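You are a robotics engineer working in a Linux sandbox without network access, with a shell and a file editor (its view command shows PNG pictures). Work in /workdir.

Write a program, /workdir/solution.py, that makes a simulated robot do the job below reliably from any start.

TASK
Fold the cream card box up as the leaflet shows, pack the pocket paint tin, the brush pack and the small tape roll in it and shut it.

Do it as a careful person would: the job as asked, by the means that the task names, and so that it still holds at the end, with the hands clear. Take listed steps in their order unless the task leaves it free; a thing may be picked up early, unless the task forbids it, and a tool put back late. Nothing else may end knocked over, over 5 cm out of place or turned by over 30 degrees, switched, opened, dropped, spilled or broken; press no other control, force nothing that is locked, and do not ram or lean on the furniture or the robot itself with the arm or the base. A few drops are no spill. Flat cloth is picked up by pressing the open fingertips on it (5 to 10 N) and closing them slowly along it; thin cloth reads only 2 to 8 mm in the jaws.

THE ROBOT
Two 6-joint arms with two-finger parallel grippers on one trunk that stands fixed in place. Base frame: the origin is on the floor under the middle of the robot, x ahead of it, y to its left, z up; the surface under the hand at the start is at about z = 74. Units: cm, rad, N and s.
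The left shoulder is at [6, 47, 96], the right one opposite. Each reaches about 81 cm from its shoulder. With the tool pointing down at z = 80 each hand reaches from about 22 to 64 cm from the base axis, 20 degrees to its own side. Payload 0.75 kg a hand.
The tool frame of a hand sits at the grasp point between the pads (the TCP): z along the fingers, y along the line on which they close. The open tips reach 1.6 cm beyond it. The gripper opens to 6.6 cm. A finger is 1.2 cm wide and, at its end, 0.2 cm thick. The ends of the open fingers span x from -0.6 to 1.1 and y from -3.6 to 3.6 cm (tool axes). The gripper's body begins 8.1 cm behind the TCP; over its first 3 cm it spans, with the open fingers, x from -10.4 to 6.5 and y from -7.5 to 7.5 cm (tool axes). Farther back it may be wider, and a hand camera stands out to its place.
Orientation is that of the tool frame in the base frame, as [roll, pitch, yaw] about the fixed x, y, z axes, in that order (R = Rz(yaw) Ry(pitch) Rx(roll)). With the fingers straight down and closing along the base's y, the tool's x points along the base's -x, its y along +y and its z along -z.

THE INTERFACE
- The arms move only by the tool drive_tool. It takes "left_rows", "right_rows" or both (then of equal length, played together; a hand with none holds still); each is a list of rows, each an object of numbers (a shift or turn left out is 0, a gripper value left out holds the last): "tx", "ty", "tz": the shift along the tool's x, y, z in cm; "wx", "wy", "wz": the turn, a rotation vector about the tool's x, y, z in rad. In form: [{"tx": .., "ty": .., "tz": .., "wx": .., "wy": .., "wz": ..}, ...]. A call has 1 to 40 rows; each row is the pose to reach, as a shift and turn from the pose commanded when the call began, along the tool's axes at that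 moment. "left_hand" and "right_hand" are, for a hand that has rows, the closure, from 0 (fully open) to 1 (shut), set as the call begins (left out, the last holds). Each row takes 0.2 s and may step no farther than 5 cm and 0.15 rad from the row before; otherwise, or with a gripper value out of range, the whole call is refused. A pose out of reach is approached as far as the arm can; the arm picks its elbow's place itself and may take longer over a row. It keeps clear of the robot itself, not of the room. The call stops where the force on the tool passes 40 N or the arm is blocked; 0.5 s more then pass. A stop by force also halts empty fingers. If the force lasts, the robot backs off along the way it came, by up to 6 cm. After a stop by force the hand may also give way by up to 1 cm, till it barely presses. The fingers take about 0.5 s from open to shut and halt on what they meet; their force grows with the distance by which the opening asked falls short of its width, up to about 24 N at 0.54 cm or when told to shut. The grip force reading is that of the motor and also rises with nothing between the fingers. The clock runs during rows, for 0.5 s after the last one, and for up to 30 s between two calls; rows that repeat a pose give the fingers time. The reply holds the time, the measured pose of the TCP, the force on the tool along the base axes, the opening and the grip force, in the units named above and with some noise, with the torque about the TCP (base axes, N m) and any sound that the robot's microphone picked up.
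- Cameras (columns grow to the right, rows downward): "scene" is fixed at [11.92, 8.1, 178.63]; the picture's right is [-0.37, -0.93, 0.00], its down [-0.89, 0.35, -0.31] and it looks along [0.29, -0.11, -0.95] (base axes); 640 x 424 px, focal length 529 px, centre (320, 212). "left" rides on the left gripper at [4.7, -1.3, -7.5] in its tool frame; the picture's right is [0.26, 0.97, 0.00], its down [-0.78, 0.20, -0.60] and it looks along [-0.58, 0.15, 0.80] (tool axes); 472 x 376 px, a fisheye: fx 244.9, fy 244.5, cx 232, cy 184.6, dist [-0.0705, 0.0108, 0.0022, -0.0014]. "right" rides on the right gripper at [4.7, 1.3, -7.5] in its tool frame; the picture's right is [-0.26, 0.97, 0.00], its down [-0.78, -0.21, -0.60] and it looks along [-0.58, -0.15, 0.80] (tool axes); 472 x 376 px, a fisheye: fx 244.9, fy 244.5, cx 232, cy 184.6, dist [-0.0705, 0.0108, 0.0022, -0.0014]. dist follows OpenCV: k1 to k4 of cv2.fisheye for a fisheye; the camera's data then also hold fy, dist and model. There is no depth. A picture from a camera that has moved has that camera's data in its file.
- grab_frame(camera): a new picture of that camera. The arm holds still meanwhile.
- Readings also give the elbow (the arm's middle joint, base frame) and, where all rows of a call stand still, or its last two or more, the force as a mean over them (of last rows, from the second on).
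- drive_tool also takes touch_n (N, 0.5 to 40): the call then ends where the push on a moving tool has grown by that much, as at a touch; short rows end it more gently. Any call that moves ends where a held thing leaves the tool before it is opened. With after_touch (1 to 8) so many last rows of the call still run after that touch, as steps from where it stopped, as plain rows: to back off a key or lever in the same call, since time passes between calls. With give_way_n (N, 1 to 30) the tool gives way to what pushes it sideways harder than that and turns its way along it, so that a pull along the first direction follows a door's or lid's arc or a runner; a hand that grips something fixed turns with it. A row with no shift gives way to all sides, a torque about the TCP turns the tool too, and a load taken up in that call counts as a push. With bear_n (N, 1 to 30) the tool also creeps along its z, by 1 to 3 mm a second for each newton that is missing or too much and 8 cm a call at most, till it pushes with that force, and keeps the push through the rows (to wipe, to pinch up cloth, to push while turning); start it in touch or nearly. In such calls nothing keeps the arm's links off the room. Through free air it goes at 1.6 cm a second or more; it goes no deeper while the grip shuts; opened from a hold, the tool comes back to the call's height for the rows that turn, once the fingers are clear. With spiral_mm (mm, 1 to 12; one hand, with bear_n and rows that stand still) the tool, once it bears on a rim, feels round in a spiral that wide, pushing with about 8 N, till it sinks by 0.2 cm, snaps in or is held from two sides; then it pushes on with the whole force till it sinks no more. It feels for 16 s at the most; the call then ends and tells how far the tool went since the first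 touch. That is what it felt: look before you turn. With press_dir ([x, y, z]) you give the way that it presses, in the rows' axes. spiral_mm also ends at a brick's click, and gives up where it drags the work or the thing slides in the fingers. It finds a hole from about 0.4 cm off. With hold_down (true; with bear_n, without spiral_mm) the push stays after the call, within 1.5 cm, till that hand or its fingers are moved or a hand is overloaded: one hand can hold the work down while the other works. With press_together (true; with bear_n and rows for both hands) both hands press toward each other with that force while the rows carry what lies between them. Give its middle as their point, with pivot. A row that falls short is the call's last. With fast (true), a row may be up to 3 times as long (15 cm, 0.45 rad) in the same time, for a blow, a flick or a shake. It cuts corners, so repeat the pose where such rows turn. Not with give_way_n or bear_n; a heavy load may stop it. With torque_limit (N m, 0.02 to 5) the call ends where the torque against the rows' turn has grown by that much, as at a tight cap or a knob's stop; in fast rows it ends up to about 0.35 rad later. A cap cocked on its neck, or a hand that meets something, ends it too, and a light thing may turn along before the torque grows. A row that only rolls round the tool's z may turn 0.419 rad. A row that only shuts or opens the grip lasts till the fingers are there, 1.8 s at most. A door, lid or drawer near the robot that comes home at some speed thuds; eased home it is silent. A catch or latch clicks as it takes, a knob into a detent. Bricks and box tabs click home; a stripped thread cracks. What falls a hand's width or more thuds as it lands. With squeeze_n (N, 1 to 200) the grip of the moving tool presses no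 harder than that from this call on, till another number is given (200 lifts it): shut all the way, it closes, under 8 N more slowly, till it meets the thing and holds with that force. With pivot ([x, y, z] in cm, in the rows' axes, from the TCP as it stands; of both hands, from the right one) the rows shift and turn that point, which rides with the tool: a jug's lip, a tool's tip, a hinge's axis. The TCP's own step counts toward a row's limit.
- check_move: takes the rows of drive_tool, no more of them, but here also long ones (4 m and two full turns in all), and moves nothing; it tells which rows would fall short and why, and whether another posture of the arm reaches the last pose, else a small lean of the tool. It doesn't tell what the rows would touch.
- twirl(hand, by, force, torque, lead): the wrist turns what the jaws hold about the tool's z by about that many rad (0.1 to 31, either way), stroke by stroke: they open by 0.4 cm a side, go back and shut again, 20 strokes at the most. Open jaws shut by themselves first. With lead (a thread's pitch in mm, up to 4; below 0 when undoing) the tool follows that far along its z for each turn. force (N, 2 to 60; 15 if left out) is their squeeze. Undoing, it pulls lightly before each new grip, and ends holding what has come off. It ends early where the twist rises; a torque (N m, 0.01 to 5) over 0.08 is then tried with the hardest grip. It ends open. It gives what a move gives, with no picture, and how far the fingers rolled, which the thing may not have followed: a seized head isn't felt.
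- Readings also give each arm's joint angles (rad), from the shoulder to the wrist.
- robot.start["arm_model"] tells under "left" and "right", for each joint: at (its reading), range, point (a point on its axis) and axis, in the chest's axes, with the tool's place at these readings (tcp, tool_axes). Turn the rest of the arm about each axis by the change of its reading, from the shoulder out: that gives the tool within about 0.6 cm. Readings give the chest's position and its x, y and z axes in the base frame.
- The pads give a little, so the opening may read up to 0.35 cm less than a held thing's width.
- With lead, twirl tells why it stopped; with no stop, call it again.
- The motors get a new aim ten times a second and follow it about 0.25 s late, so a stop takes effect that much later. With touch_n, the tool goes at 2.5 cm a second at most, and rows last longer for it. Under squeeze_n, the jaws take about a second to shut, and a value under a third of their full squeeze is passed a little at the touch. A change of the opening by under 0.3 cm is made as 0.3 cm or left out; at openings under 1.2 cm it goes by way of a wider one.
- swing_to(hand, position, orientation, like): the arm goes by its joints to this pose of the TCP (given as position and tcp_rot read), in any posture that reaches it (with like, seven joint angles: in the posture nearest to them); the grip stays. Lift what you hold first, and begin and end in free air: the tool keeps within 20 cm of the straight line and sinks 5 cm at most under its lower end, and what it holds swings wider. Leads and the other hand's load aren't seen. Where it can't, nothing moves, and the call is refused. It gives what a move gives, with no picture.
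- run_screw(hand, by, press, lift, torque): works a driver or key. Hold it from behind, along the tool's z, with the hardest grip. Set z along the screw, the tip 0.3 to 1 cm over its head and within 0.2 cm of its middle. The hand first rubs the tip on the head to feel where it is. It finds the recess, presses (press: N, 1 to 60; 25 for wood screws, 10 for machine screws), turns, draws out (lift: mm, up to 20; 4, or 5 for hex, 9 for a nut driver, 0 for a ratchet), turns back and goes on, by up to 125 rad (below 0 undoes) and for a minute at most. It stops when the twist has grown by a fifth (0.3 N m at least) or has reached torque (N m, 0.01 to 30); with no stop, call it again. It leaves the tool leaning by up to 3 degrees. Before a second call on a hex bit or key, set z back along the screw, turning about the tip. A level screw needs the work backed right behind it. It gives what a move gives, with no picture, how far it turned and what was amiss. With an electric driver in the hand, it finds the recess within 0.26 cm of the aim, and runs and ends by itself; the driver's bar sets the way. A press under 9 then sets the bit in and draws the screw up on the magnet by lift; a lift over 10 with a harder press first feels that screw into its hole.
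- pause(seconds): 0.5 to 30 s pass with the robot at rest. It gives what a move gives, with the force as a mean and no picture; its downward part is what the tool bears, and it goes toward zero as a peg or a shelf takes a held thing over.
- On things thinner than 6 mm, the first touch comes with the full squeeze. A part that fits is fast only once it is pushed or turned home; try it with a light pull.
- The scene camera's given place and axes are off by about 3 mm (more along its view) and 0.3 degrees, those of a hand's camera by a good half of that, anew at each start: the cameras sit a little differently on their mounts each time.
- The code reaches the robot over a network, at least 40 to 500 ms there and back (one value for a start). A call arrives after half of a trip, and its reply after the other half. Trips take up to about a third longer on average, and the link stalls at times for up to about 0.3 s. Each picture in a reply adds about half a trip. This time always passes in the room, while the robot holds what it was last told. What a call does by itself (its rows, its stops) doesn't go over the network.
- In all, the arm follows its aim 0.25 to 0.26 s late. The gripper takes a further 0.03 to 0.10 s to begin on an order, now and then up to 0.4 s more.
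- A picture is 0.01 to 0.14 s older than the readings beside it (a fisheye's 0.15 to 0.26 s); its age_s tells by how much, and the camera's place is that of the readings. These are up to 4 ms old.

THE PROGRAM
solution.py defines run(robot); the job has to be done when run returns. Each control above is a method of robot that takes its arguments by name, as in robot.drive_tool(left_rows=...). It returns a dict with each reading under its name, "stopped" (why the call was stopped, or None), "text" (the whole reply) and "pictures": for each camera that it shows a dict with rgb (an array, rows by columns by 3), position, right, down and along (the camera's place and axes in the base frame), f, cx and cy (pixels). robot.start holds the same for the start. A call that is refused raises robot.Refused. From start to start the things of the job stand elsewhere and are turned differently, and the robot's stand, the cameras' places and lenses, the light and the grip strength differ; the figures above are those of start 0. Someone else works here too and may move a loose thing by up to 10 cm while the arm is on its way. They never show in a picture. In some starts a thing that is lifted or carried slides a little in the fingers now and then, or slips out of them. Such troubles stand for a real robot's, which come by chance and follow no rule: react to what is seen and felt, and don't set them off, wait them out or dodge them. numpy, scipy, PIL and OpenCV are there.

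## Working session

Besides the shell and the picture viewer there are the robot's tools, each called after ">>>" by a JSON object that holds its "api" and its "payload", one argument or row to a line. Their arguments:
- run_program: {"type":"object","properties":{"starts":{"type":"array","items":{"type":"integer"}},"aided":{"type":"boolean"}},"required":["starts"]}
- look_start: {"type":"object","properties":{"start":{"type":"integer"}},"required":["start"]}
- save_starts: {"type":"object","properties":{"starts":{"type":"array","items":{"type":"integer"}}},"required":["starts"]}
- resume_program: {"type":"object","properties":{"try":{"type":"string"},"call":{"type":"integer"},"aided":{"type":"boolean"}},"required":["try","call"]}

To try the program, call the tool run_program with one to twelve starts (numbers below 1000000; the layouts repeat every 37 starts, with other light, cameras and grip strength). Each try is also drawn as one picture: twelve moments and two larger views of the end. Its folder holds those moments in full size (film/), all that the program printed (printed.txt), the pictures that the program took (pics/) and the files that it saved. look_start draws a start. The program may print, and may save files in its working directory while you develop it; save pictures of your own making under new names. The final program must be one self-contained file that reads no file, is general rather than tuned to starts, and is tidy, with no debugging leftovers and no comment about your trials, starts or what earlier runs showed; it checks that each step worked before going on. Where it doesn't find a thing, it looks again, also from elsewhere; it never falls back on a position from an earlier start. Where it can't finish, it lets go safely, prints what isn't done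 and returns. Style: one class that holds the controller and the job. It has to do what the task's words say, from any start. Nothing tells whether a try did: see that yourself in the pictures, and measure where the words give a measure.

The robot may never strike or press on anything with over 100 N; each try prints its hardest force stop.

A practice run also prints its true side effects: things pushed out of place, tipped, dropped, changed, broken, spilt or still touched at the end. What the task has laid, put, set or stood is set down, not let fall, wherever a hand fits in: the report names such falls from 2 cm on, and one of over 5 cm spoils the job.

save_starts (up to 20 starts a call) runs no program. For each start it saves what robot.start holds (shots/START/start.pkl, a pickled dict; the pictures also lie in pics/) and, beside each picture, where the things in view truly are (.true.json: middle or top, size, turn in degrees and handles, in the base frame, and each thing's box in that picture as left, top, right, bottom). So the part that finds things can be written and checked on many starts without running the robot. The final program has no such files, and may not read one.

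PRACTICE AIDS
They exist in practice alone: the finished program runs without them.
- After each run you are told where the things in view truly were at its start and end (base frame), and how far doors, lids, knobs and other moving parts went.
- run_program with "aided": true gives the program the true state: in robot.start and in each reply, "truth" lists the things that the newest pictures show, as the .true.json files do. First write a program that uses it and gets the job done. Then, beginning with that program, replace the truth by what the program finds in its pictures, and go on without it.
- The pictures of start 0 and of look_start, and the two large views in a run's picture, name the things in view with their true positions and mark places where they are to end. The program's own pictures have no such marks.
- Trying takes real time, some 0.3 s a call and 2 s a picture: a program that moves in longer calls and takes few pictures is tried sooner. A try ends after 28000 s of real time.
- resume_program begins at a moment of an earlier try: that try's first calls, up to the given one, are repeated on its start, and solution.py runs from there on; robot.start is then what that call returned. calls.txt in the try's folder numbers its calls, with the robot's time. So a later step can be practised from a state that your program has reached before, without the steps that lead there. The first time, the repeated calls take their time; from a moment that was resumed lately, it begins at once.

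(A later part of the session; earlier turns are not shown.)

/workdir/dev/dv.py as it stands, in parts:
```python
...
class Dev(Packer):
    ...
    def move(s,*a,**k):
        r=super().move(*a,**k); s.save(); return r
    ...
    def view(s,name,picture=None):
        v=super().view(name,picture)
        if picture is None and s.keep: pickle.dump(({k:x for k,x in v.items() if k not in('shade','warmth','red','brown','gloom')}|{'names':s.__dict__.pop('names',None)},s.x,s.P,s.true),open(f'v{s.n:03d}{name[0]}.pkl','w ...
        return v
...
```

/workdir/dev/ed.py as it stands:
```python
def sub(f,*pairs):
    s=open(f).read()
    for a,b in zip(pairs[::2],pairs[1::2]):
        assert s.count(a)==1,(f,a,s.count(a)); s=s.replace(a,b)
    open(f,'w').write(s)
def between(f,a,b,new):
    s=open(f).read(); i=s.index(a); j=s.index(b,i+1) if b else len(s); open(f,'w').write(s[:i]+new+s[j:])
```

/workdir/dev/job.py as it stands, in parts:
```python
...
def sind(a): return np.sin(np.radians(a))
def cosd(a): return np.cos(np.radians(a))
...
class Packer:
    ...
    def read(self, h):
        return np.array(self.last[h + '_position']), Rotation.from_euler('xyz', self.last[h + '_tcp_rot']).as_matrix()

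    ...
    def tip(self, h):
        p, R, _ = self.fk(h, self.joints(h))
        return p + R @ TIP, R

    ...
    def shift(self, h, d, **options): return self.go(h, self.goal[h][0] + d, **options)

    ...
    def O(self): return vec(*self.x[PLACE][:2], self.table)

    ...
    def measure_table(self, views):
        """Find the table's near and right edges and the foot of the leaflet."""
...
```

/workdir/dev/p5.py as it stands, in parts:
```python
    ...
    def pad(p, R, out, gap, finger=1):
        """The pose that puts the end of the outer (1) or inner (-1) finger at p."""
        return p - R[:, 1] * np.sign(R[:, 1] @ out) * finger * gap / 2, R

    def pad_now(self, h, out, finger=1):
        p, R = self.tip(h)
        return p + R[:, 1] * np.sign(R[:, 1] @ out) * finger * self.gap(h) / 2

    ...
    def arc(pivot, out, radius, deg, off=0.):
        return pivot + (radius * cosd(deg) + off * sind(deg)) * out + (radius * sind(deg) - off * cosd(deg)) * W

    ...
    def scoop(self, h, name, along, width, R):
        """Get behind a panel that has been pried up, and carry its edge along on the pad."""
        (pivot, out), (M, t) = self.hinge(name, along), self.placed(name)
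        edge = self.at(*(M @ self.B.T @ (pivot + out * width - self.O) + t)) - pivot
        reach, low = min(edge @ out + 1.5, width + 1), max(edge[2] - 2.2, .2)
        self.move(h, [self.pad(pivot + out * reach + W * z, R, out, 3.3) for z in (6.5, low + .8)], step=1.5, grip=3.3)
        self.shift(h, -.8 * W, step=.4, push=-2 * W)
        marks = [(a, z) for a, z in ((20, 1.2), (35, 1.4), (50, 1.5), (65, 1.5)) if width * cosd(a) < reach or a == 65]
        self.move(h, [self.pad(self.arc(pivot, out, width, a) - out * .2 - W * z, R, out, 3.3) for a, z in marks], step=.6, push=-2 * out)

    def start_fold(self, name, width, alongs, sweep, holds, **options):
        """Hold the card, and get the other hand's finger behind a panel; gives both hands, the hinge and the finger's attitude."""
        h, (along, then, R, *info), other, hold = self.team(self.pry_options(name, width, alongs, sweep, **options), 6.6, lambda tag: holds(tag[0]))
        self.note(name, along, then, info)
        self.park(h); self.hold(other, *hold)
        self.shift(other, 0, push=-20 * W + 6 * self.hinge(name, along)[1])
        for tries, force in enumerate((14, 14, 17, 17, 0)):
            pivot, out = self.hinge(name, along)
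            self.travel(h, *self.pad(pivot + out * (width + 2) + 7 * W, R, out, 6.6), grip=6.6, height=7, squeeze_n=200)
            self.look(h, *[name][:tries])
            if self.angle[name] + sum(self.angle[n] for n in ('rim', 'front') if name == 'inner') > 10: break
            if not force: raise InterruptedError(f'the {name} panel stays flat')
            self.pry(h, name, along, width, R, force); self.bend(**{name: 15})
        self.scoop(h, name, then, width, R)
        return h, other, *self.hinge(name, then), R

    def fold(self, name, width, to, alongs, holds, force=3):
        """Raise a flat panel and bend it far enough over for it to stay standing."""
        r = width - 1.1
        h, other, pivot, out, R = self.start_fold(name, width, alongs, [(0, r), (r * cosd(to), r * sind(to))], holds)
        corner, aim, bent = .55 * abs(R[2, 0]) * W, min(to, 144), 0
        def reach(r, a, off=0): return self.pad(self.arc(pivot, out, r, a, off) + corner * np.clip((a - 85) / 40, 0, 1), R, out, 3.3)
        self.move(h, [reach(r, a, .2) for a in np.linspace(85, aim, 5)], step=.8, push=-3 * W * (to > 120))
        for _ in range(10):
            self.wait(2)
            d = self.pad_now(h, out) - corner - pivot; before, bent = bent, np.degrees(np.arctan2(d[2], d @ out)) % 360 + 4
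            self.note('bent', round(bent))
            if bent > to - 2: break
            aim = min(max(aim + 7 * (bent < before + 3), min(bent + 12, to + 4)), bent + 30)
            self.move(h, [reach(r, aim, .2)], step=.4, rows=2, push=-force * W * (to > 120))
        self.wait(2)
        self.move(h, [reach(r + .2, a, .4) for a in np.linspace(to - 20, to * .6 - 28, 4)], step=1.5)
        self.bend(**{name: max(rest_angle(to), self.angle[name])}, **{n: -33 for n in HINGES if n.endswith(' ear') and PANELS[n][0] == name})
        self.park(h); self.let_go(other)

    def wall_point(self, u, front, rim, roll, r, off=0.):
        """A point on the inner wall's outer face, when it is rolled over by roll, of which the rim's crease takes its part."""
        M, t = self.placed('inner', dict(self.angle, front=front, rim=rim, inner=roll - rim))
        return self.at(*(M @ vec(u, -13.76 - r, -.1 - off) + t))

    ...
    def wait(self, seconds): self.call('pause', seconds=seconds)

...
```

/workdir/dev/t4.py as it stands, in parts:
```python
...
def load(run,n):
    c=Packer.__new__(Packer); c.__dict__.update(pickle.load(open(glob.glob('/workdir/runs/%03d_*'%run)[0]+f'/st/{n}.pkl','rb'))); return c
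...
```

```bash
cd /workdir/dev; python3 - <<'EOF'
from ed import sub, between
sub('p5.py',"""        self.shift(h, -.8 * W, step=.4, push=-2 * W)
        marks""","""        self.shift(h, -.8 * W, step=.4, push=-2 * W)
        self.shift(h, out * (edge @ out - .1 - reach), step=.3, ease=2, push=-4 * out - W)
        marks""",
"if width * cosd(a) < reach or a == 65]","if width * cosd(a) < edge @ out or a == 65]",
"for a, z in marks], step=.6, push=-2 * out)","for a, z in marks], step=.5, push=-4 * out)",
"if name == 'inner') > 10: break","if name == 'inner') > (10 if tries else 18): break")
between('p5.py',"        corner, aim, bent = .55","        self.wait(2)\n        self.move(h, [reach(r + .2",'''        corner, aim, bent = .55 * abs(R[2, 0]) * W, min(to, 144), 0
        def reach(r, a, off=0): return self.pad(self.arc(pivot, out, r, a, off) + corner * np.clip((a - 85) / 40, 0, 1), R, out, 3.3)
        def reached():
            d = self.pad_now(h, out) - corner - pivot
            return np.degrees(np.arctan2(d[2], d @ out)) % 360 + 4
        for shove in (3, 6, 9, 12):
            self.move(h, [reach(r, 95, .2)], step=.6, rows=3, push=-shove * out); self.wait(1)
            if reached() > 84: break
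        def push(down): return -down * W * (to > 120) - (shove - 2) * sind(aim) * out
        self.move(h, [reach(r, a, .2) for a in np.linspace(95, aim, 5)[1:]], step=.8, push=push(3))
        for _ in range(10):
            self.wait(2)
            before, bent = bent, reached()
            self.note('bent', round(bent), shove)
            if bent > to - 2: break
            last, aim = aim, min(max(aim + 7 * (bent < before + 3), min(bent + 12, to + 4)), bent + 30)
            if aim < last: self.goal[h] = self.tip(h)[0], R
            self.move(h, [reach(r, aim, .2)], step=.4, rows=2, push=push(force))
''')
EOF
./mk; cat > t47.py <<'EOF'
"""leaflet's end: old and new measure against the truth"""
import glob,pickle,sys
from dv import *
class Q(Packer):
    def note(s,*a): s.said=a
res=[]
for d in sorted(sum([glob.glob(f'../runs/{r}_start*') for r in sys.argv[1:]],[])):
    L=open(d+'/log.txt').read().split('\n'); n=0
    for l in L:
        if l.startswith('#') and l[1].isdigit(): n=int(l[1:].split()[0])
        if l.startswith('    table'): break
    else: continue
    t=pickle.load(open(f'{d}/st/{n}.pkl','rb')); c=Q.__new__(Q); c.__dict__.update(t)
    fs=[f for f in sorted(glob.glob(d+'/v*.pkl')) if int(f.split('/v')[-1][:3])<=n][-5:]
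    views=[]
    for f in fs:
        v=pickle.load(open(f,'rb'))[0]; w=c.view(v['name'],v); w['robot']=v['robot']; views.append(w)
    c.near,c.far,c.right=c.O[0]-12,c.O[0]+14,c.O[1]-29
    for _ in range(2): c.measure_table(views)
    b=t['true']['box leaflet']; e=b['centre'][1]-21
    print(d[8:],l[10:].strip(),c.said[1],'true end %.1f err %.1f'%(e,c.said[1][3]-e),'far %.1f'%(c.said[1][1+1]-b['centre'][0]),'<<<' if abs(c.said[1][3]-e)>2.5 else '')
EOF
python3 t47.py 073 066 | cut -c1-110
```

```text
066_start11 [ 21.2 -26.8  61.2  -4.8] [ 21.2 -26.8  61.6  -5.2] true end -4.8 err -0.4 far -8.1 
066_start14 [ 21.2 -27.2  60.4 -12.4] [ 21.2 -27.2  60.4 -12.4] true end -11.5 err -0.9 far -8.5 
066_start15 [ 25.6 -21.6  66.4  -3.2] [ 25.6 -21.6  66.4  -3.2] true end -3.3 err 0.1 far -8.2 
066_start17 [ 21.2 -27.2  60.  -11.6] [ 21.2 -27.2  59.6 -11.6] true end -10.7 err -0.9 far -9.0 
066_start18 [ 24.8 -32.   64.8 -17.6] [ 24.8 -32.   64.8 -17.6] true end -18.6 err 1.0 far -9.1 
066_start19 [ 30.4 -32.   70.  -15.6] [ 30.4 -32.   70.  -15.6] true end -16.1 err 0.5 far -8.5 
066_start3 [ 20.8 -21.6  59.6 -16.4] [ 20.8 -21.6  59.6 -16.4] true end -8.4 err -8.0 far -8.6 <<<
066_start43 [ 25.2 -27.2  65.6 -11.6] [ 25.2 -27.2  65.6 -11.6] true end -11.5 err -0.1 far -9.0 
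066_start49 [ 20.4 -37.6  60.8 -24. ] [ 20.4 -37.6  60.8 -24. ] true end -23.2 err -0.8 far -9.0 
066_start9 [ 24.8 -22.   63.2  -5.2] [ 24.8 -22.   63.2  -5.2] true end -5.6 err 0.4 far -9.3 
073_start3 [ 20.8 -21.6  60.  -16.4] [ 20.8 -21.6  59.6 -16.4] true end -8.4 err -8.0 far -8.6 <<<Traceback (most recent call last):
  File "/workdir/dev/t47.py", line 20, in <module>
    b=t['true']['box leaflet']; e=b['centre'][1]-21
      ~~~~~~~~~^^^^^^^^^^^^^^^
KeyError: 'box leaflet'
```

```bash
cd /workdir/dev; wc -l p?.py job.py; cat mk; cat p1.py; cat p3.py
```

```text
    96 p1.py
   311 p2.py
   376 p3.py
   235 p4.py
   398 p5.py
   182 p6.py
  1598 job.py
  3196 total
#!/bin/bash
cd /workdir/dev; cat p1.py p2.py p3.py p4.py p5.py p6.py > job.py; python3 -c "import job"
import itertools
from contextlib import suppress
import numpy as np, cv2
from scipy.ndimage import map_coordinates
from scipy.optimize import least_squares
from scipy.spatial.distance import cdist
from scipy.spatial.transform import Rotation

HANDS = ('left', 'right')
def vec(*a): return np.array(a, float)
U, V, W = np.eye(3)
def unit(a): return a / (np.linalg.norm(a) + 1e-12)
def turn(axis, deg):
    x, y, z = axis; k = np.array([[0, -z, y], [z, 0, -x], [-y, x, 0]]); t = np.radians(deg)
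    return np.eye(3) + np.sin(t) * k + (1 - np.cos(t)) * k @ k
def log_rot(R): return Rotation.from_matrix(R).as_rotvec()
def exp_rot(w): return Rotation.from_rotvec(w).as_matrix()
def upright(y): return np.column_stack([np.cross(y, -W), y, -W])
def lean(toward, deg): return turn(np.cross(W, toward), deg)
def heading(deg): return turn(W, deg) @ U
def sind(a): return np.sin(np.radians(a))
def cosd(a): return np.cos(np.radians(a))
def blur(image, pixels): return cv2.GaussianBlur(image, (0, 0), pixels)

TIP = vec(.25, 0, 1.6)
CORNERS = np.array([[.93, -3.37, 1.5], [.93, 3.37, 1.5]])
PLAY = vec(2.2, 20.5, 7, 3.5, 5, 5) * 1e-3
STIFFNESS = vec(150, 200, 218, 45, 48, 20)
# in tool axes: balls (x, y, z, radius) that fill a finger and the body, and points up a finger's edges from its tip
FINGER = np.array([[.3, .3, .8, .55], [.3, .7, -.6, .9], [.4, 1.2, -2.4, 1.4], [.5, 1.7, -4.8, 2.0], [.5, 2.1, -7.6, 2.3]])
RIDGES = np.array([[x * (.6 + .13 * d), y * (.2 + .4 * d), -d] for x in (1, -1) for y in (0, 1) for d in np.arange(0, 5, .2)])
BODY = np.array([[x, y, -10.5, 2.3] for x in (-1.2, 1.2) for y in (-5.4, -1.8, 1.8, 5.4)] + [[5, 1, -8, 1.7], [5, -1, -8, 1.7], [-4.5, 0, -12.5, 2.4],
                [-8, 0, -11.3, 3.1], [0, 0, -15, 3.6], [0, 0, -20, 4.]])

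def mirrored(half): return half + [(-u, v) for u, v in half[::-1]]
def make_panels():
    """name: (parent, point on the hinge, outward direction, outline), all in the flat blank"""
    p = {'base': (None, None, None, mirrored([(8.65, -8.15), (8.65, 8.15)])),
         'front': ('base', (0, -8.15), -V, mirrored([(8.75, -13.06), (8.75, -8.15)])),
         'rim': ('front', (0, -13.06), -V, mirrored([(8.4, -13.76), (8.4, -13.06)])),
         'inner': ('rim', (0, -13.76), -V, mirrored([(3, -18.4), (3.2, -18.7), (6.2, -18.7), (6.4, -18.4), (8.15, -18.4), (8.3, -13.76)])),
         'back': ('base', (0, 8.15), V, mirrored([(8.75, 8.15), (8.75, 13.06)])),
         'lid': ('back', (0, 13.06), V, mirrored([(8.3, 13.06), (8.3, 28.4)])),
         'flap': ('lid', (0, 28.4), V, mirrored([(7.8, 28.4), (6.65, 32.58)]))}
    for name, s in (('near', -1), ('far', 1)):
        def side(points): return [(s * u, v) for u, v in points][::s]
        p[name] = ('base', (s * 8.65, 0), s * U, side([(8.65, -7.82), (13.6, -7.82), (13.6, 7.82), (8.65, 7.82)]))
        p[name + ' front ear'] = (name, (s * 11, -7.82), -V, side([(8.9, -13.8), (12.4, -13.8), (13.45, -11.8), (13.45, -7.82), (8.9, -7.82)]))
        p[name + ' back ear'] = (name, (s * 11, 7.82), V, side([(8.9, 7.82), (13.45, 7.82), (13.45, 11.5), (12.4, 13.5), (8.9, 13.5)]))
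        p[name + ' wing'] = ('lid', (s * 8.2, 21), s * U, side([(8.3, 13.85), (9.3, 14.2), (10.3, 15.05), (11.3, 16.4), (12.33, 18.35), (12.33, 26.3), (8.3, 27.8)]))
    return p
PANELS = make_panels()
HINGES = list(PANELS)[1:]
def lineage(name): return [name] + lineage(PANELS[name][0]) if PANELS[name][0] else []
CARRIES = np.array([[n in lineage(m) for n in HINGES] for m in PANELS])

def rest_angle(most):
    """Where a crease springs back to after it has been bent over that far."""
    return .62 * (most - 14)

def make_edges():
    """Points along the panels' outlines: panel number, point, tangent, outward normal, and whether the card is cut there."""
    rows = []
    for i, name in enumerate(PANELS):
        outline = np.array(PANELS[name][3]); others = [np.float32(PANELS[n][3]) for n in PANELS if n != name]
        for a, b in zip(outline, np.roll(outline, -1, 0)):
            t = unit(b - a); n = t[::-1] * [1, -1]
            if cv2.pointPolygonTest(np.float32(outline), tuple((a + b) / 2 + n * .05), False) > 0: n = -n
            for s in np.arange(.4, np.linalg.norm(b - a) - .3, .5):
                p = a + t * s
                rows.append([i, *p, .15, *t, 0, *n, 0, all(cv2.pointPolygonTest(o, tuple(p + n * .02), False) < 0 for o in others)])
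    rows = np.array(rows)
    return rows[:, 0].astype(int), rows[:, 1:4], rows[:, 4:7], rows[:, 7:10], rows[:, 10] > 0
EDGES = make_edges()

def hull_planes(outline):
    """Rows (nu, nv, -limit) of the half planes that bound a panel."""
    hull = cv2.convexHull(np.float32(outline))[:, 0]; t = np.roll(hull, -1, 0) - hull
    n = t[:, ::-1] * [1, -1] / np.linalg.norm(t, axis=1)[:, None]
    return np.resize(np.column_stack([n, -(n * hull).sum(1)]), (10, 3))
HULLS = np.array([hull_planes(p[3]) for p in PANELS.values()])

# what the estimate holds: joint offsets, cameras' seats, the joints' slack in one picture, the box's place, its hinges
JOINTS = {'left': slice(0, 6), 'right': slice(6, 12)}
SEAT = {'left': slice(12, 18), 'right': slice(18, 24), 'scene': slice(24, 30)}
SLACK, PLACE, FOLDS = slice(30, 36), slice(36, 39), slice(39, 39 + len(HINGES))

# the things to pack: size, and the place in the box (u, v, turn, how far short of it each is lowered)
SIZES = {'brush pack': vec(10.5, 3.4, 1.6), 'paint tin': vec(9, 4.6, 1.7), 'tape roll': vec(5.1, 5.1, 1.8)}
BERTHS = {'brush pack': (0, 5.1, 0, 2), 'paint tin': (-3, -1.1, 90, .7), 'tape roll': (3.4, -1.6, 0, 0)}
def footprint(name, pose):
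    """The outline on the table of a thing at pose (x, y, turn in degrees)."""
    a = np.arange(0, 360, 15)
    shape = np.column_stack([cosd(a), sind(a)] if name == 'tape roll' else [(1, -1, -1, 1), (1, 1, -1, -1)])
    return shape * SIZES[name][:2] / 2 @ turn(W, pose[2])[:2, :2].T + pose[:2]

    # ---- box model
    @property
    def O(self): return vec(*self.x[PLACE][:2], self.table)

    @property
    def B(self): return turn(W, np.degrees(self.x[PLACE][2]))

    @property
    def angle(self): return dict(zip(HINGES, np.degrees(self.x[FOLDS])))

    def at(self, u, v, w=0.): return self.O + self.B @ vec(u, v, w)

    def doubt(self, where, spread):
        """Forget how part of the estimate hangs together with the rest."""
        index = np.arange(len(self.x))[where]
        self.P[index, :] = 0; self.P[:, index] = 0; self.P[index, index] = np.square(spread)

    def placed(self, name, angles=None):
        """Rotation and shift that carry a panel from the flat blank to its place in the box frame."""
        parent, hinge, out, _ = PANELS[name]
        if parent is None: return np.eye(3), np.zeros(3)
        angles = angles or self.angle
        R, t = self.placed(parent, angles); own = turn(np.cross(out, W), angles[name]); pivot = vec(*hinge, .15)
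        return R @ own, t + R @ (pivot - own @ pivot)

    def panel_block(self, name):
        R, t = self.placed(name); outline = np.array(PANELS[name][3]); lo, hi = outline.min(0), outline.max(0)
        return self.at(*(R @ vec(*(lo + hi) / 2, .15) + t)), self.B @ R, vec(*(hi - lo) / 2, .15)

    def frames(self, angles=None):
        """Every panel's rotation and shift from the flat blank to the base frame."""
        angles, O, B = angles or self.angle, self.O, self.B
        own = [self.placed(n, angles) for n in PANELS]
        return np.array([B @ R for R, _ in own]), np.array([O + B @ t for _, t in own])

    # ---- seeing
    @staticmethod
    def given(picture):
        u, _, v = np.linalg.svd(np.column_stack([picture['right'], picture['down'], picture['along']]))
        return np.array(picture['position'], float), u @ v

    def view(self, name, picture=None):
        picture = picture or self.call('grab_frame', camera=name)['pictures'][name]
        rgb = np.float32(picture['rgb']) + 4; shade, warmth = np.log(rgb.mean(2)), np.log(rgb[..., 0] / rgb[..., 2])
        view = dict(picture, name=name, pose=self.given(picture), shade=blur(shade, .7), warmth=blur(warmth, 1), red=blur(np.log(rgb[..., 0] / rgb[..., 1]), 1))
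        view['brown'] = blur(2 * warmth - shade / 2, .7) + 6 * blur(np.abs(blur(shade, .6) - blur(shade, 1.1)), 1)
        view['gloom'] = np.float32((view['shade'] < np.percentile(view['shade'], 96) - 1.2) & (view['warmth'] < np.median(view['warmth']) + .15))
        view['robot'] = np.vstack([self.hand_balls(h)[:10] * [1, 1, 1, 1.15] if h == name else np.vstack([self.hand_balls(h), self.arm_balls(h)]) for h in HANDS])
        if name in HANDS:
            R = view['pose'][1] @ self.mount[name][1].T
            view['q'] = self.ik(name, view['pose'][0] - R @ self.mount[name][0], R)
        return view

    def eye(self, view):
        """Where the camera truly stood, by the present estimate."""
        name, (p, R) = view['name'], view['pose']
        if name in HANDS:
            (p0, R0, _), (p1, R1, _) = self.fk(name, view['q']), self.fk(name, view['q'] + self.x[JOINTS[name]] + self.x[SLACK])
            p, R = p1 + R1 @ R0.T @ (p - p0), R1 @ R0.T @ R
        seat = self.x[SEAT[name]]
        return p + R @ seat[:3], R @ exp_rot(seat[3:])

    @staticmethod
    def project(view, eye, points):
        d = (points - eye[0]) @ eye[1]
        if view.get('model') == 'fisheye':
            r = np.hypot(d[..., 0], d[..., 1]) + 1e-9; a = np.minimum(np.arctan2(r, d[..., 2]), 1.5)
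            scale = a * np.polyval([*view['dist'][::-1], 1], a * a) / r
        else:
            scale = 1 / np.maximum(d[..., 2], 1e-3)
        return d[..., :2] * scale[..., None] * [view['f'], view.get('fy', view['f'])] + [view['cx'], view['cy']]

    @staticmethod
    def sample(image, pixels): return map_coordinates(image, [pixels[..., 1], pixels[..., 0]], order=1, mode='nearest')

    @staticmethod
    def first_hit(frames, origin, points):
        """How far along the rays to points (1 is at the point) the card is first met."""
        o, d = (origin - frames[1])[:, None] @ frames[0], (points - origin) @ frames[0]
        s = (.15 - o[..., 2]) / (d[..., 2] + 1e-9)
        hit = o + d * s[..., None]; hit[..., 2] = 1
        return np.where((s > 0) & (HULLS @ hit.transpose(0, 2, 1) < 0).all(1), s, np.inf).min(0)

    def in_sight(self, view, X):
        """Which of the points X lie within the picture and not behind the robot."""
        eye = self.eye(view); ray = X - eye[0]; depth = np.linalg.norm(ray, axis=1); half = np.array(view['shade'].shape[::-1]) / 2
        centre = view['robot'][:, :3] - eye[0]; along = ray @ centre.T / depth[:, None]; s = np.clip(along, 0, depth[:, None])
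        return ((np.abs(self.project(view, eye, X) - half) < half - 6).all(1) & (ray @ eye[1][:, 2] > .5 * depth)
                & (s * s - 2 * s * along + (centre**2).sum(1) > view['robot'][:, 3]**2).all(1))

    def outline(self, view, panels=slice(None), angles=None):
        """The edges of panels that the view should show: panel, point in the blank, pixel, normal in the picture, and the width in pixels of
        the brown cut face (0 for an edge that shows as the card's border against the table)."""
        eye, frames, a = self.eye(view), self.frames(angles), angles or self.angle
        covered = [n.endswith('front ear') and a['front'] > 80 or n.endswith(('back ear', 'wing', 'flap', 'inner')) and a['back'] + a['lid'] > 160 for n in PANELS]
        panel, point, tangent, normal, cut = (e[np.isin(EDGES[0], np.setdiff1d(np.arange(len(PANELS))[panels], np.flatnonzero(covered)))] for e in EDGES)
        R = frames[0][panel]; X, tangent, normal = (np.einsum('nij,nj->ni', R, a) for a in (point, tangent, normal))
        X += frames[1][panel]; ray = X - eye[0]; depth = np.linalg.norm(ray, axis=1)
        across = np.cross(ray, tangent); across /= np.linalg.norm(across, axis=1)[:, None]
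        across *= np.where((normal * across).sum(1) < 0, -1, 1)[:, None]
        rise = (R[:, :, 2] * across).sum(1); border = X + R[:, :, 2] * .15 * np.sign(rise)[:, None]
        probes = border + across * (.25 + depth[:, None] * .008), border + across * .06, border - across * .2, X + normal * .1
        beside, near, within, on = self.first_hit(frames, eye[0], np.vstack(probes)).reshape(4, -1)
        clear = np.isinf(beside) & np.isinf(near)
        width = .3 * np.abs(rise) * view['f'] / depth * (cut & ((normal * ray).sum(1) < 0) & (beside > 1 + .8 / depth))
        lined = width > np.where(clear, 1.4, .7)
        X, point = np.where(lined[:, None], X, border), point + np.outer(.15 * np.sign(rise) * ~lined, W)
        pixel, along, beyond = self.project(view, eye, np.stack([X, X + .05 * tangent, X + .05 * across]))
        along -= pixel; length = np.linalg.norm(along, axis=1)
        n = along[:, ::-1] * [1, -1] / (length[:, None] + 1e-9); n *= np.sign(((beyond - pixel) * n).sum(1))[:, None]
        clear &= eye[0][0] + ray[:, 0] * (self.table - eye[0][2]) / ray[:, 2] > self.near + .4
        seen = np.where(lined, on > 1 - .6 / depth, clear & (within > 1 - 1 / depth)) & self.in_sight(view, X) & (length > .02 * view['f'] / depth)
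        seen &= np.maximum(*(self.sample(view['gloom'], pixel + d * n) for d in (-4, 4))) < .5
        if (seen & ~lined).any(): seen &= lined | (self.sample(view['warmth'], pixel + 5 * n) < np.median(self.sample(view['warmth'], (pixel - 4 * n)[seen & ~lined])) + .14)
        return panel[seen], point[seen], pixel[seen], n[seen], (width * lined)[seen]

    def contrast(self, view, pixel, n, width, reach):
        """How plainly an edge shows (1 and more: plainly) at half-pixel steps along the normals."""
        at = pixel[:, None] + np.arange(-reach - 3, reach + 3.1, .5)[None, :, None] * n[:, None]
        strength, lined = np.zeros((len(at), at.shape[1] - 12)), width > 0
        shade, warmth = (self.sample(view[k], at[~lined]) for k in ('shade', 'warmth'))
        step, tint = shade[:, 4:-8] - shade[:, 8:-4], warmth[:, 4:-8] - warmth[:, 8:-4]
        lighter, warmer = shade[:, :-12] - shade[:, 12:], warmth[:, :-12] - warmth[:, 12:]
        strength[~lined] = np.hypot(step, 2 * tint) * ((warmer > .08) | (warmer > -.03) & (lighter > .2)) * (lighter < 1.05) / .12
        at, n, width = at[lined, 6:-6], n[lined, None], width[lined, None, None]
        def brown(d): return sum(self.sample(view['brown'], at + d * n + t * n[..., ::-1] * [1, -1]) for t in (-1.5, 0, 1.5)) / 3
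        middle = (brown(width * .22) + brown(width * -.22)) / 2
        a, b = (middle - brown(s * (width / 2 + 2.2)) for s in (1, -1))
        strength[lined] = (np.minimum(a, b) + .15 * np.abs(a - b) * (np.minimum(a, b) > 0)) / (.05 + .045 * np.minimum(width[..., 0], 3))
        return strength

    def merit(self, view, panels=slice(None), angles=None, reach=1.5):
        """The number of edge points that the picture bears out, less the number that it denies; edges that fall together count once."""
< truncated lines 241-279 >
...5, .5)) / 2
            for _ in range(2):
                at, J, scale = self.slopes(view, panel, point, n)
                after = self.correct(prior, J, target - at, found / np.hypot(.7, .06 * scale)**2 / (1 + ((target - at) / (.3 * reach))**2)**2)
        return after, panel, found & (np.abs(target - at) < np.maximum(1.3, .11 * scale)), (J[:, PLACE][:, :2] @ self.B[:2, :2] / scale[:, None])**2

    def observe(self, view, tries=1, panels=slice(None), least=20):
        """Update the estimate if the picture bears the model out (True). False if it denies the model, None if it leaves that open."""
        self.doubt(SLACK, vec(1.5, 2, 2.5, 4, 5, 4) * 1e-3)
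        prior, results = self.x.copy(), []
        panel, point, _, n, _ = self.outline(view, panels)
        view['slack'] = np.zeros(6)
        if len(panel) < 8: return None
        J = self.slopes(view, panel, point, n)[1]
        spread = np.sqrt(np.percentile(((J @ self.P) * J).sum(1), 80))
        reaches = [r for r in (26, 18, 12, 8, 5) if r < 3.5 * spread + 2] + [3, 3]
        sizes, modes = np.linalg.eigh(self.P @ J.T @ J @ self.P)
        kicks = [self.P @ J.T @ J @ m for m in modes.T[::-1][:3]]
        kicks = [k * 1.2 * spread / np.sqrt(np.mean((J @ k)**2) + 1e-12) * s for k in kicks for s in (1, -1)]
        for kick in ([0] + kicks)[:tries]:
            self.x = prior + kick
            after, panel, agree, share = self.align(view, prior, reaches, panels)
            results.append(((agree - .3).sum(), self.x, after, panel, agree, share))
            if (agree - .85).sum() > 0 and agree.sum() > 40: break
        _, x, after, panel, agree, share = max(results, key=lambda r: r[0])
        denied = ((agree - .4) @ share < -2.5).any()
        good = not denied and agree.sum() > max(.55 * len(agree), least)
        self.note('see', view['name'], agree.sum(), len(agree), len(results), 'spread %.1f' % spread, '' if good else 'DENIED' if denied else 'OPEN')
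        self.x, self.P = (x, after) if good else (prior, self.P)
        view['slack'], view['agreed'] = self.x[SLACK].copy(), np.bincount(panel, agree, len(PANELS))
        self.x[SLACK] = 0
        return True if good else False if denied else None

    def trials(self, name):
        """The angles at which a panel, and those that bend with it, may have been left."""
        def rolled(front, roll):
            rim = np.interp(roll, (0, 50, 90, 118, 180), (0, 4, 14, 38, 88))
            return dict(front=front, rim=rim, inner=roll - rim)
        if name == 'inner': return [rolled(self.angle['front'], roll) for roll in range(0, 130, 3)]
        if name == 'front':
            return ([rolled(0, roll) for roll in range(0, 80, 4)] + [rolled(front, roll) for front in (15, 28, 36, 42, 46, 49, 52, 55, 59) for roll in range(20, 130, 5)]
                    + [rolled(front, 180) for front in (86, 88, 90)])
        if name == 'back':
            flap = min(self.angle['flap'], 64)
            return ([dict(back=back, lid=lid, flap=flap) for back in range(0, 49, 2) for lid in range(0, 57 if back > 42 else back // 2 + 1, 2)]
                    + [dict(back=88, lid=lid, flap=88) for lid in (78, 83, 88, 93) if self.angle['lid'] > 70])
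        return [{name: a} for a in np.arange(-50 * name.endswith(' ear'), 121, 2.5)]

    def bend(self, **angles):
        for name, a in angles.items(): self.x[FOLDS.start + HINGES.index(name)] = np.radians(a)

    def read_hinge(self, view, name):
        """Set a hinge to the angle that the picture bears out best."""
        own = np.array([n == name or name in lineage(n) and not n.endswith(' ear') for n in PANELS])
        self.x[SLACK], angle, peaks, fits, trials = view['slack'], self.angle, [], [], self.trials(name)
        def surprise(t): return min(sum(abs(t[n] - angle[n]) for n in t) / 10, 3)
        for trial in sorted(trials, key=lambda t: surprise(t) - self.merit(view, own, angle | t, 1.5 + (len(t) > 1))):
            if len(peaks) < 3 * len(trials[0]) and all(max(abs(trial[n] - p.get(n, 90)) for n in trial) > 7 for p in peaks): peaks.append(trial)
        before = self.x.copy(); self.doubt(FOLDS, .04 * own[1:])
        for peak in peaks:
            self.x = before.copy(); self.bend(**peak)
            self.align(view, self.x.copy(), (3, 3), own)
            fits.append((self.merit(view) - surprise(peak), self.x[FOLDS]))
        self.x = before; self.x[FOLDS], self.x[SLACK] = max(fits, key=lambda f: f[0])[1], 0

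    def take_in(self, view, names, spread, lost=False):
        """Read from a picture where the box lies and how far the named panels are bent; gives the verdict as observe does."""
        before, ears = self.x.copy(), [n for n in HINGES if n.endswith(' ear') and PANELS[n][0] in names and self.angle[n] < -10 and n not in names]
        known = np.array([not set(names) & set(lineage(n)) for n in PANELS])
        self.doubt(PLACE, spread); self.doubt(FOLDS, .015 * (np.abs(self.x[FOLDS]) > .1))
        seen = bool(self.search(view, np.degrees(self.x[PLACE][2]) + np.arange(-45, 46, 3), known)) if lost else self.observe(view, 7, known, 12)
        if names and seen is not False:
            for name in [*names, *ears]: self.read_hinge(view, name)
            self.doubt(PLACE, (.12, .12, .008) if seen else spread)
            self.doubt(FOLDS, [.04 if set(names) & set(lineage(n)) else .025 * (abs(a) > 5) for n, a in self.angle.items()])
            seen = self.observe(view, 1, least=15)
        if not seen: self.x = before
        return seen

    def plan(self, view, image, height, grid):
        """The picture as a map of the level plane at a height over the table."""
        pixels = np.float32(self.project(view, self.eye(view), np.dstack([*grid, np.full_like(grid[0], self.table + height)])))
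        return cv2.remap(image, pixels, None, cv2.INTER_LINEAR, borderMode=cv2.BORDER_REPLICATE)

    def search(self, view, yaws, panels=slice(None)):
        """Find the box anywhere on the table by its outline."""
        cell, half = .4, 90
        grid = np.meshgrid(np.arange(-20, 110, cell), np.arange(-70, 90, cell))
        shade, warmth = (self.plan(view, view[k], .2, grid) for k in ('shade', 'warmth'))
        floor = np.percentile(shade[100:280, 110:220], 90) - 1.
        gx, gy = (cv2.Sobel(np.maximum(shade, floor) + 2 * warmth, cv2.CV_32F, *d) / 8 for d in ((1, 0), (0, 1)))
        size = np.hypot(gx, gy) + .06; gx, gy = blur(gx / size, 1), blur(gy / size, 1)
        eye, best = self.eye(view)[0], (-np.inf,)
        for yaw in yaws:
            self.x[PLACE][2] = np.radians(yaw); shape = np.zeros((2 * half + 1,) * 2, np.uint8)
            for R, t, panel in zip(*self.frames(), PANELS.values()):
                X = np.column_stack([panel[3], np.full(len(panel[3]), .15)]) @ R.T + t
                X = eye + (X - eye) * ((self.table + .2 - eye[2]) / (X[:, 2:] - eye[2]))
                cv2.fillPoly(shape, [np.int32(((X - self.O)[:, :2] / cell + half) * 16)], 255, cv2.LINE_AA, 4)
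            score = sum(cv2.filter2D(g, -1, cv2.Sobel(np.float32(shape), cv2.CV_32F, *d)) for g, d in ((gx, (1, 0)), (gy, (0, 1))))
            i = np.unravel_index(score.argmax(), score.shape)
            if score[i] > best[0]: best = score[i], grid[0][i], grid[1][i], np.radians(yaw)
        self.x[PLACE] = best[1:]; self.doubt(PLACE, (.6, .6, .03))
        return self.observe(view, 7, panels)

    def finger_corner(self, view, pixel):
        x, y = np.round(pixel).astype(int) - 16
        patch = cv2.resize(np.float32(view['rgb'][y:y + 32, x:x + 32]).mean(2), None, fx=4, fy=4, interpolation=cv2.INTER_CUBIC)
        dark, light = np.percentile(patch[-12:], 15), np.percentile(patch[:12], 10)
        labels = cv2.connectedComponents(np.uint8(patch < dark + min(light - dark, 90) / 2))[1]
        rows, columns = np.nonzero(labels == np.bincount(labels[-1], minlength=2)[1:].argmax() + 1)
        if light < dark + 30 or not len(rows) or rows.min() < 4: return vec(np.nan, np.nan)
        return (vec(columns[rows <= rows.min() + 1].mean(), rows.min()) + .5) / 4 - .5 + [x, y]

    def seat_camera(self, h, views):
        """Tell how the camera sits on the hand from where it shows the open fingers' corners."""
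        p, R = self.mount[h]
        def pixels(seat): return self.project(views[0], (p + R @ seat[:3], R @ exp_rot(seat[3:])), CORNERS)
        seen = np.array([np.ravel([self.finger_corner(v, c) for c in pixels(np.zeros(6))]) for v in views])
        if (np.isfinite(seen).sum(0) < 2).any(): return
        seat, J = self.x[SEAT[h]], np.zeros((4, len(self.x)))
        J[:, SEAT[h]] = np.column_stack([(pixels(seat + d) - pixels(seat)).ravel() * 1e4 for d in np.eye(6) * 1e-4])
        self.P = self.correct(self.x.copy(), J, np.nanmedian(seen, 0) - pixels(seat).ravel(), np.full(4, 1.5))

    def calibrate(self, h):
        """Look at the flat blank from several postures, which tells how far the arm's joints are off their readings."""
        views, agreed = [self.view(h, self.robot.start['pictures'][h])], 0
        self.park(HANDS[h == 'left'])
        for u, v, w, roll, tilt, way in ((0, 0, 15, 0, 0, 0), (-7, 8, 10, -80, 20, 80), (-7, -9, 9, 0, 25, 0), (7, -6, 9, 90, 25, -50), (7, 9, 8, 0, 30, 40),
                                         (0, 6, 7, -80, 5, 0), (-6, 0, 8, 100, 20, -90), (0, 16, 12, 45, 10, 0), (-5, -5, 13, -45, 20, 40), (3, 0, 12, 0, 25, 0)):
            p = self.at(u, v, w); home = self.toward(h, p)
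            wanted = lean(turn(W, way) @ home, tilt) @ upright(turn(W, roll - 90) @ home)
            options = [(np.degrees(np.linalg.norm(log_rot(wanted.T @ R))) + d * 3, [(p + home * d, R), (p + home * d - 1.2 * W, R)], None)
                       for _, R in self.attitudes(h, p) for d in (0, 5, 10, 15)]
            self.travel(h, *self.ranked(h, options, 6.6, avoid=self.hand_balls(HANDS[h == 'left']))[0][1][0], grip=6.6)
            self.settle(h, -1.2 * W); self.wait(.5)
            views.append(self.view(h)); agreed += bool(self.observe(views[-1], 7))
            if agreed == 7: break
        self.seat_camera(h, views)
        self.goal[h] = self.tip(h)
        self.gauge(h); self.park(h)
        return agreed >= 4

    def table_map(self, view, xs, ys):
        """The colours (shade, warmth, redness) on a grid over the table, and where the view shows neither robot nor box."""
        X = np.dstack([*np.meshgrid(xs, ys, indexing='ij'), np.full((len(xs), len(ys)), self.table)]).reshape(-1, 3)
        pixel = self.project(view, self.eye(view), X)
        free = self.in_sight(view, X) & np.isinf(self.first_hit(self.frames(), self.eye(view)[0], X))
        return np.column_stack([self.sample(view[k], pixel) for k in ('shade', 'warmth', 'red')]).reshape(len(xs), -1, 3), free.reshape(len(xs), -1)

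    def bare(self, view):
        """The bare table's colour in a view."""
        colour, free = self.table_map(view, np.arange(self.near + 1, self.far - 1), np.arange(self.right + 1, self.right + 55))
        return np.median(colour[free], 0) if free.sum() > 20 else np.full(3, np.nan)

    def measure_table(self, views):
        """Find the table's near and right edges and the foot of the leaflet."""
        xs, ys = np.arange(6, 90, .4), np.arange(-60, 50, .4)
        votes = 0
        for view in views:
            colour, free = self.table_map(view, xs, ys); shade, warmth, _ = np.moveaxis(colour - self.bare(view), 2, 0)
            votes = votes + free * np.isfinite(shade) * np.where((np.abs(warmth) < .11) & (shade > -.65) & (shade < .27), 1., -1.)
        def rise(profile, places, low, high):
            step = np.convolve(profile, np.r_[np.linspace(.5, 1, 9), 0, -np.linspace(1, .5, 9)], 'same')
            return places[np.where((places > low) & (places < high), step, -np.inf).argmax()]
        def rows(low, high): return votes[:, (ys > low) & (ys < high)].sum(1)
        def columns(low, high): return votes[(xs > low) & (xs < high)].sum(0)
        self.near = rise(rows(self.O[1] - 28, self.O[1] + 5), xs, 14, self.O[0] - 5)
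        self.right = rise(columns(self.near + 2, self.near + 32), ys, -52, self.O[1] - 18)
        self.far = rise(-rows(self.right + 20, self.right + 50), xs, self.near + 28, self.near + 55)
        end = rise(-columns(self.far + 1, self.far + 6), ys, self.right + 3, self.right + 30)
        tilt = lean(U, 15)
        self.blocks = [(vec(self.far, end + 25, self.table) + tilt @ vec(4, 0, 16), tilt, vec(4, 25, 18)), (vec(0, 0, self.table), np.eye(3), vec(17.7, 70, 11.3))]
        self.note('table', np.round([self.near, self.right, self.far, end], 1))

    def item_block(self, name):
        x, y, yaw = self.items[name]
        return vec(x, y, self.table + SIZES[name][2] / 2), turn(W, yaw), SIZES[name] / 2

    def spot(self, view, name):
        """A thing's pose (x, y, turn), found by its colour and fitted to its silhouette; None if the view doesn't show it well."""
        size, cell, eye = SIZES[name], .12, self.eye(view)[0]
        xs, ys = np.arange(self.near - 4, self.far + 20, cell), np.arange(self.right - 4, self.right + 66, cell)
        warmth, red = (self.plan(view, view[k], size[2], np.meshgrid(xs, ys)) - b for k, b in zip(('warmth', 'red'), self.bare(view)[1:]))
        mask = {'paint tin': warmth < -.24, 'brush pack': (red > .42) & (warmth < 1.75 * red), 'tape roll': (warmth - red > .34) & (red < .45 * (warmth - red))}[name]
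        mask = cv2.morphologyEx(cv2.morphologyEx(np.uint8(mask), cv2.MORPH_OPEN, np.ones((2, 2))), cv2.MORPH_CLOSE, np.ones((9, 9)))
        ways = np.array([heading(a)[:2] for a in range(0, 360, 10)]).T
        best = .2, None
        for contour in cv2.findContours(mask, cv2.RETR_EXTERNAL, cv2.CHAIN_APPROX_NONE)[0]:
            hull = cv2.convexHull(contour)
            if not .5 < cv2.contourArea(hull) * cell**2 / (size[0] * size[1]) < 2.2: continue
            points = hull[:, 0] * cell + [xs[0], ys[0]]; reach = (points @ ways).max(0)
            rim = np.column_stack([points[(points @ ways).argmax(0)] + .3 * ways.T, np.full(36, self.table + size[2])])
            shown = self.in_sight(view, rim) & (self.first_hit(self.frames(), eye, rim) > 1)
            if shown.sum() < 27: continue
            shrink = (eye[2] - self.table - size[2]) / (eye[2] - self.table)
            def misfit(a):
                top = footprint(name, a)
                return ((np.vstack([top, eye[:2] + (top - eye[:2]) * shrink]) @ ways).max(0) + a[3] - reach)[shown]
            fit = min((least_squares(misfit, [*points.mean(0), yaw, 0], x_scale=[1, 1, 20, 1]) for yaw in (0, 60, 120)), key=lambda f: f.cost)
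            error = np.hypot(fit.fun.std(), fit.x[3] * .4)
            self.note('fit', name, view['name'], np.round(fit.x, 2), round(fit.fun.std(), 2), shown.sum()) if error > .2 else 0
            if error < best[0] and fit.x[0] > self.near - 2 and fit.x[1] > self.right - 2: best = error, fit.x[:3] * [1, 1, name != 'tape roll']
        return best[1]
```

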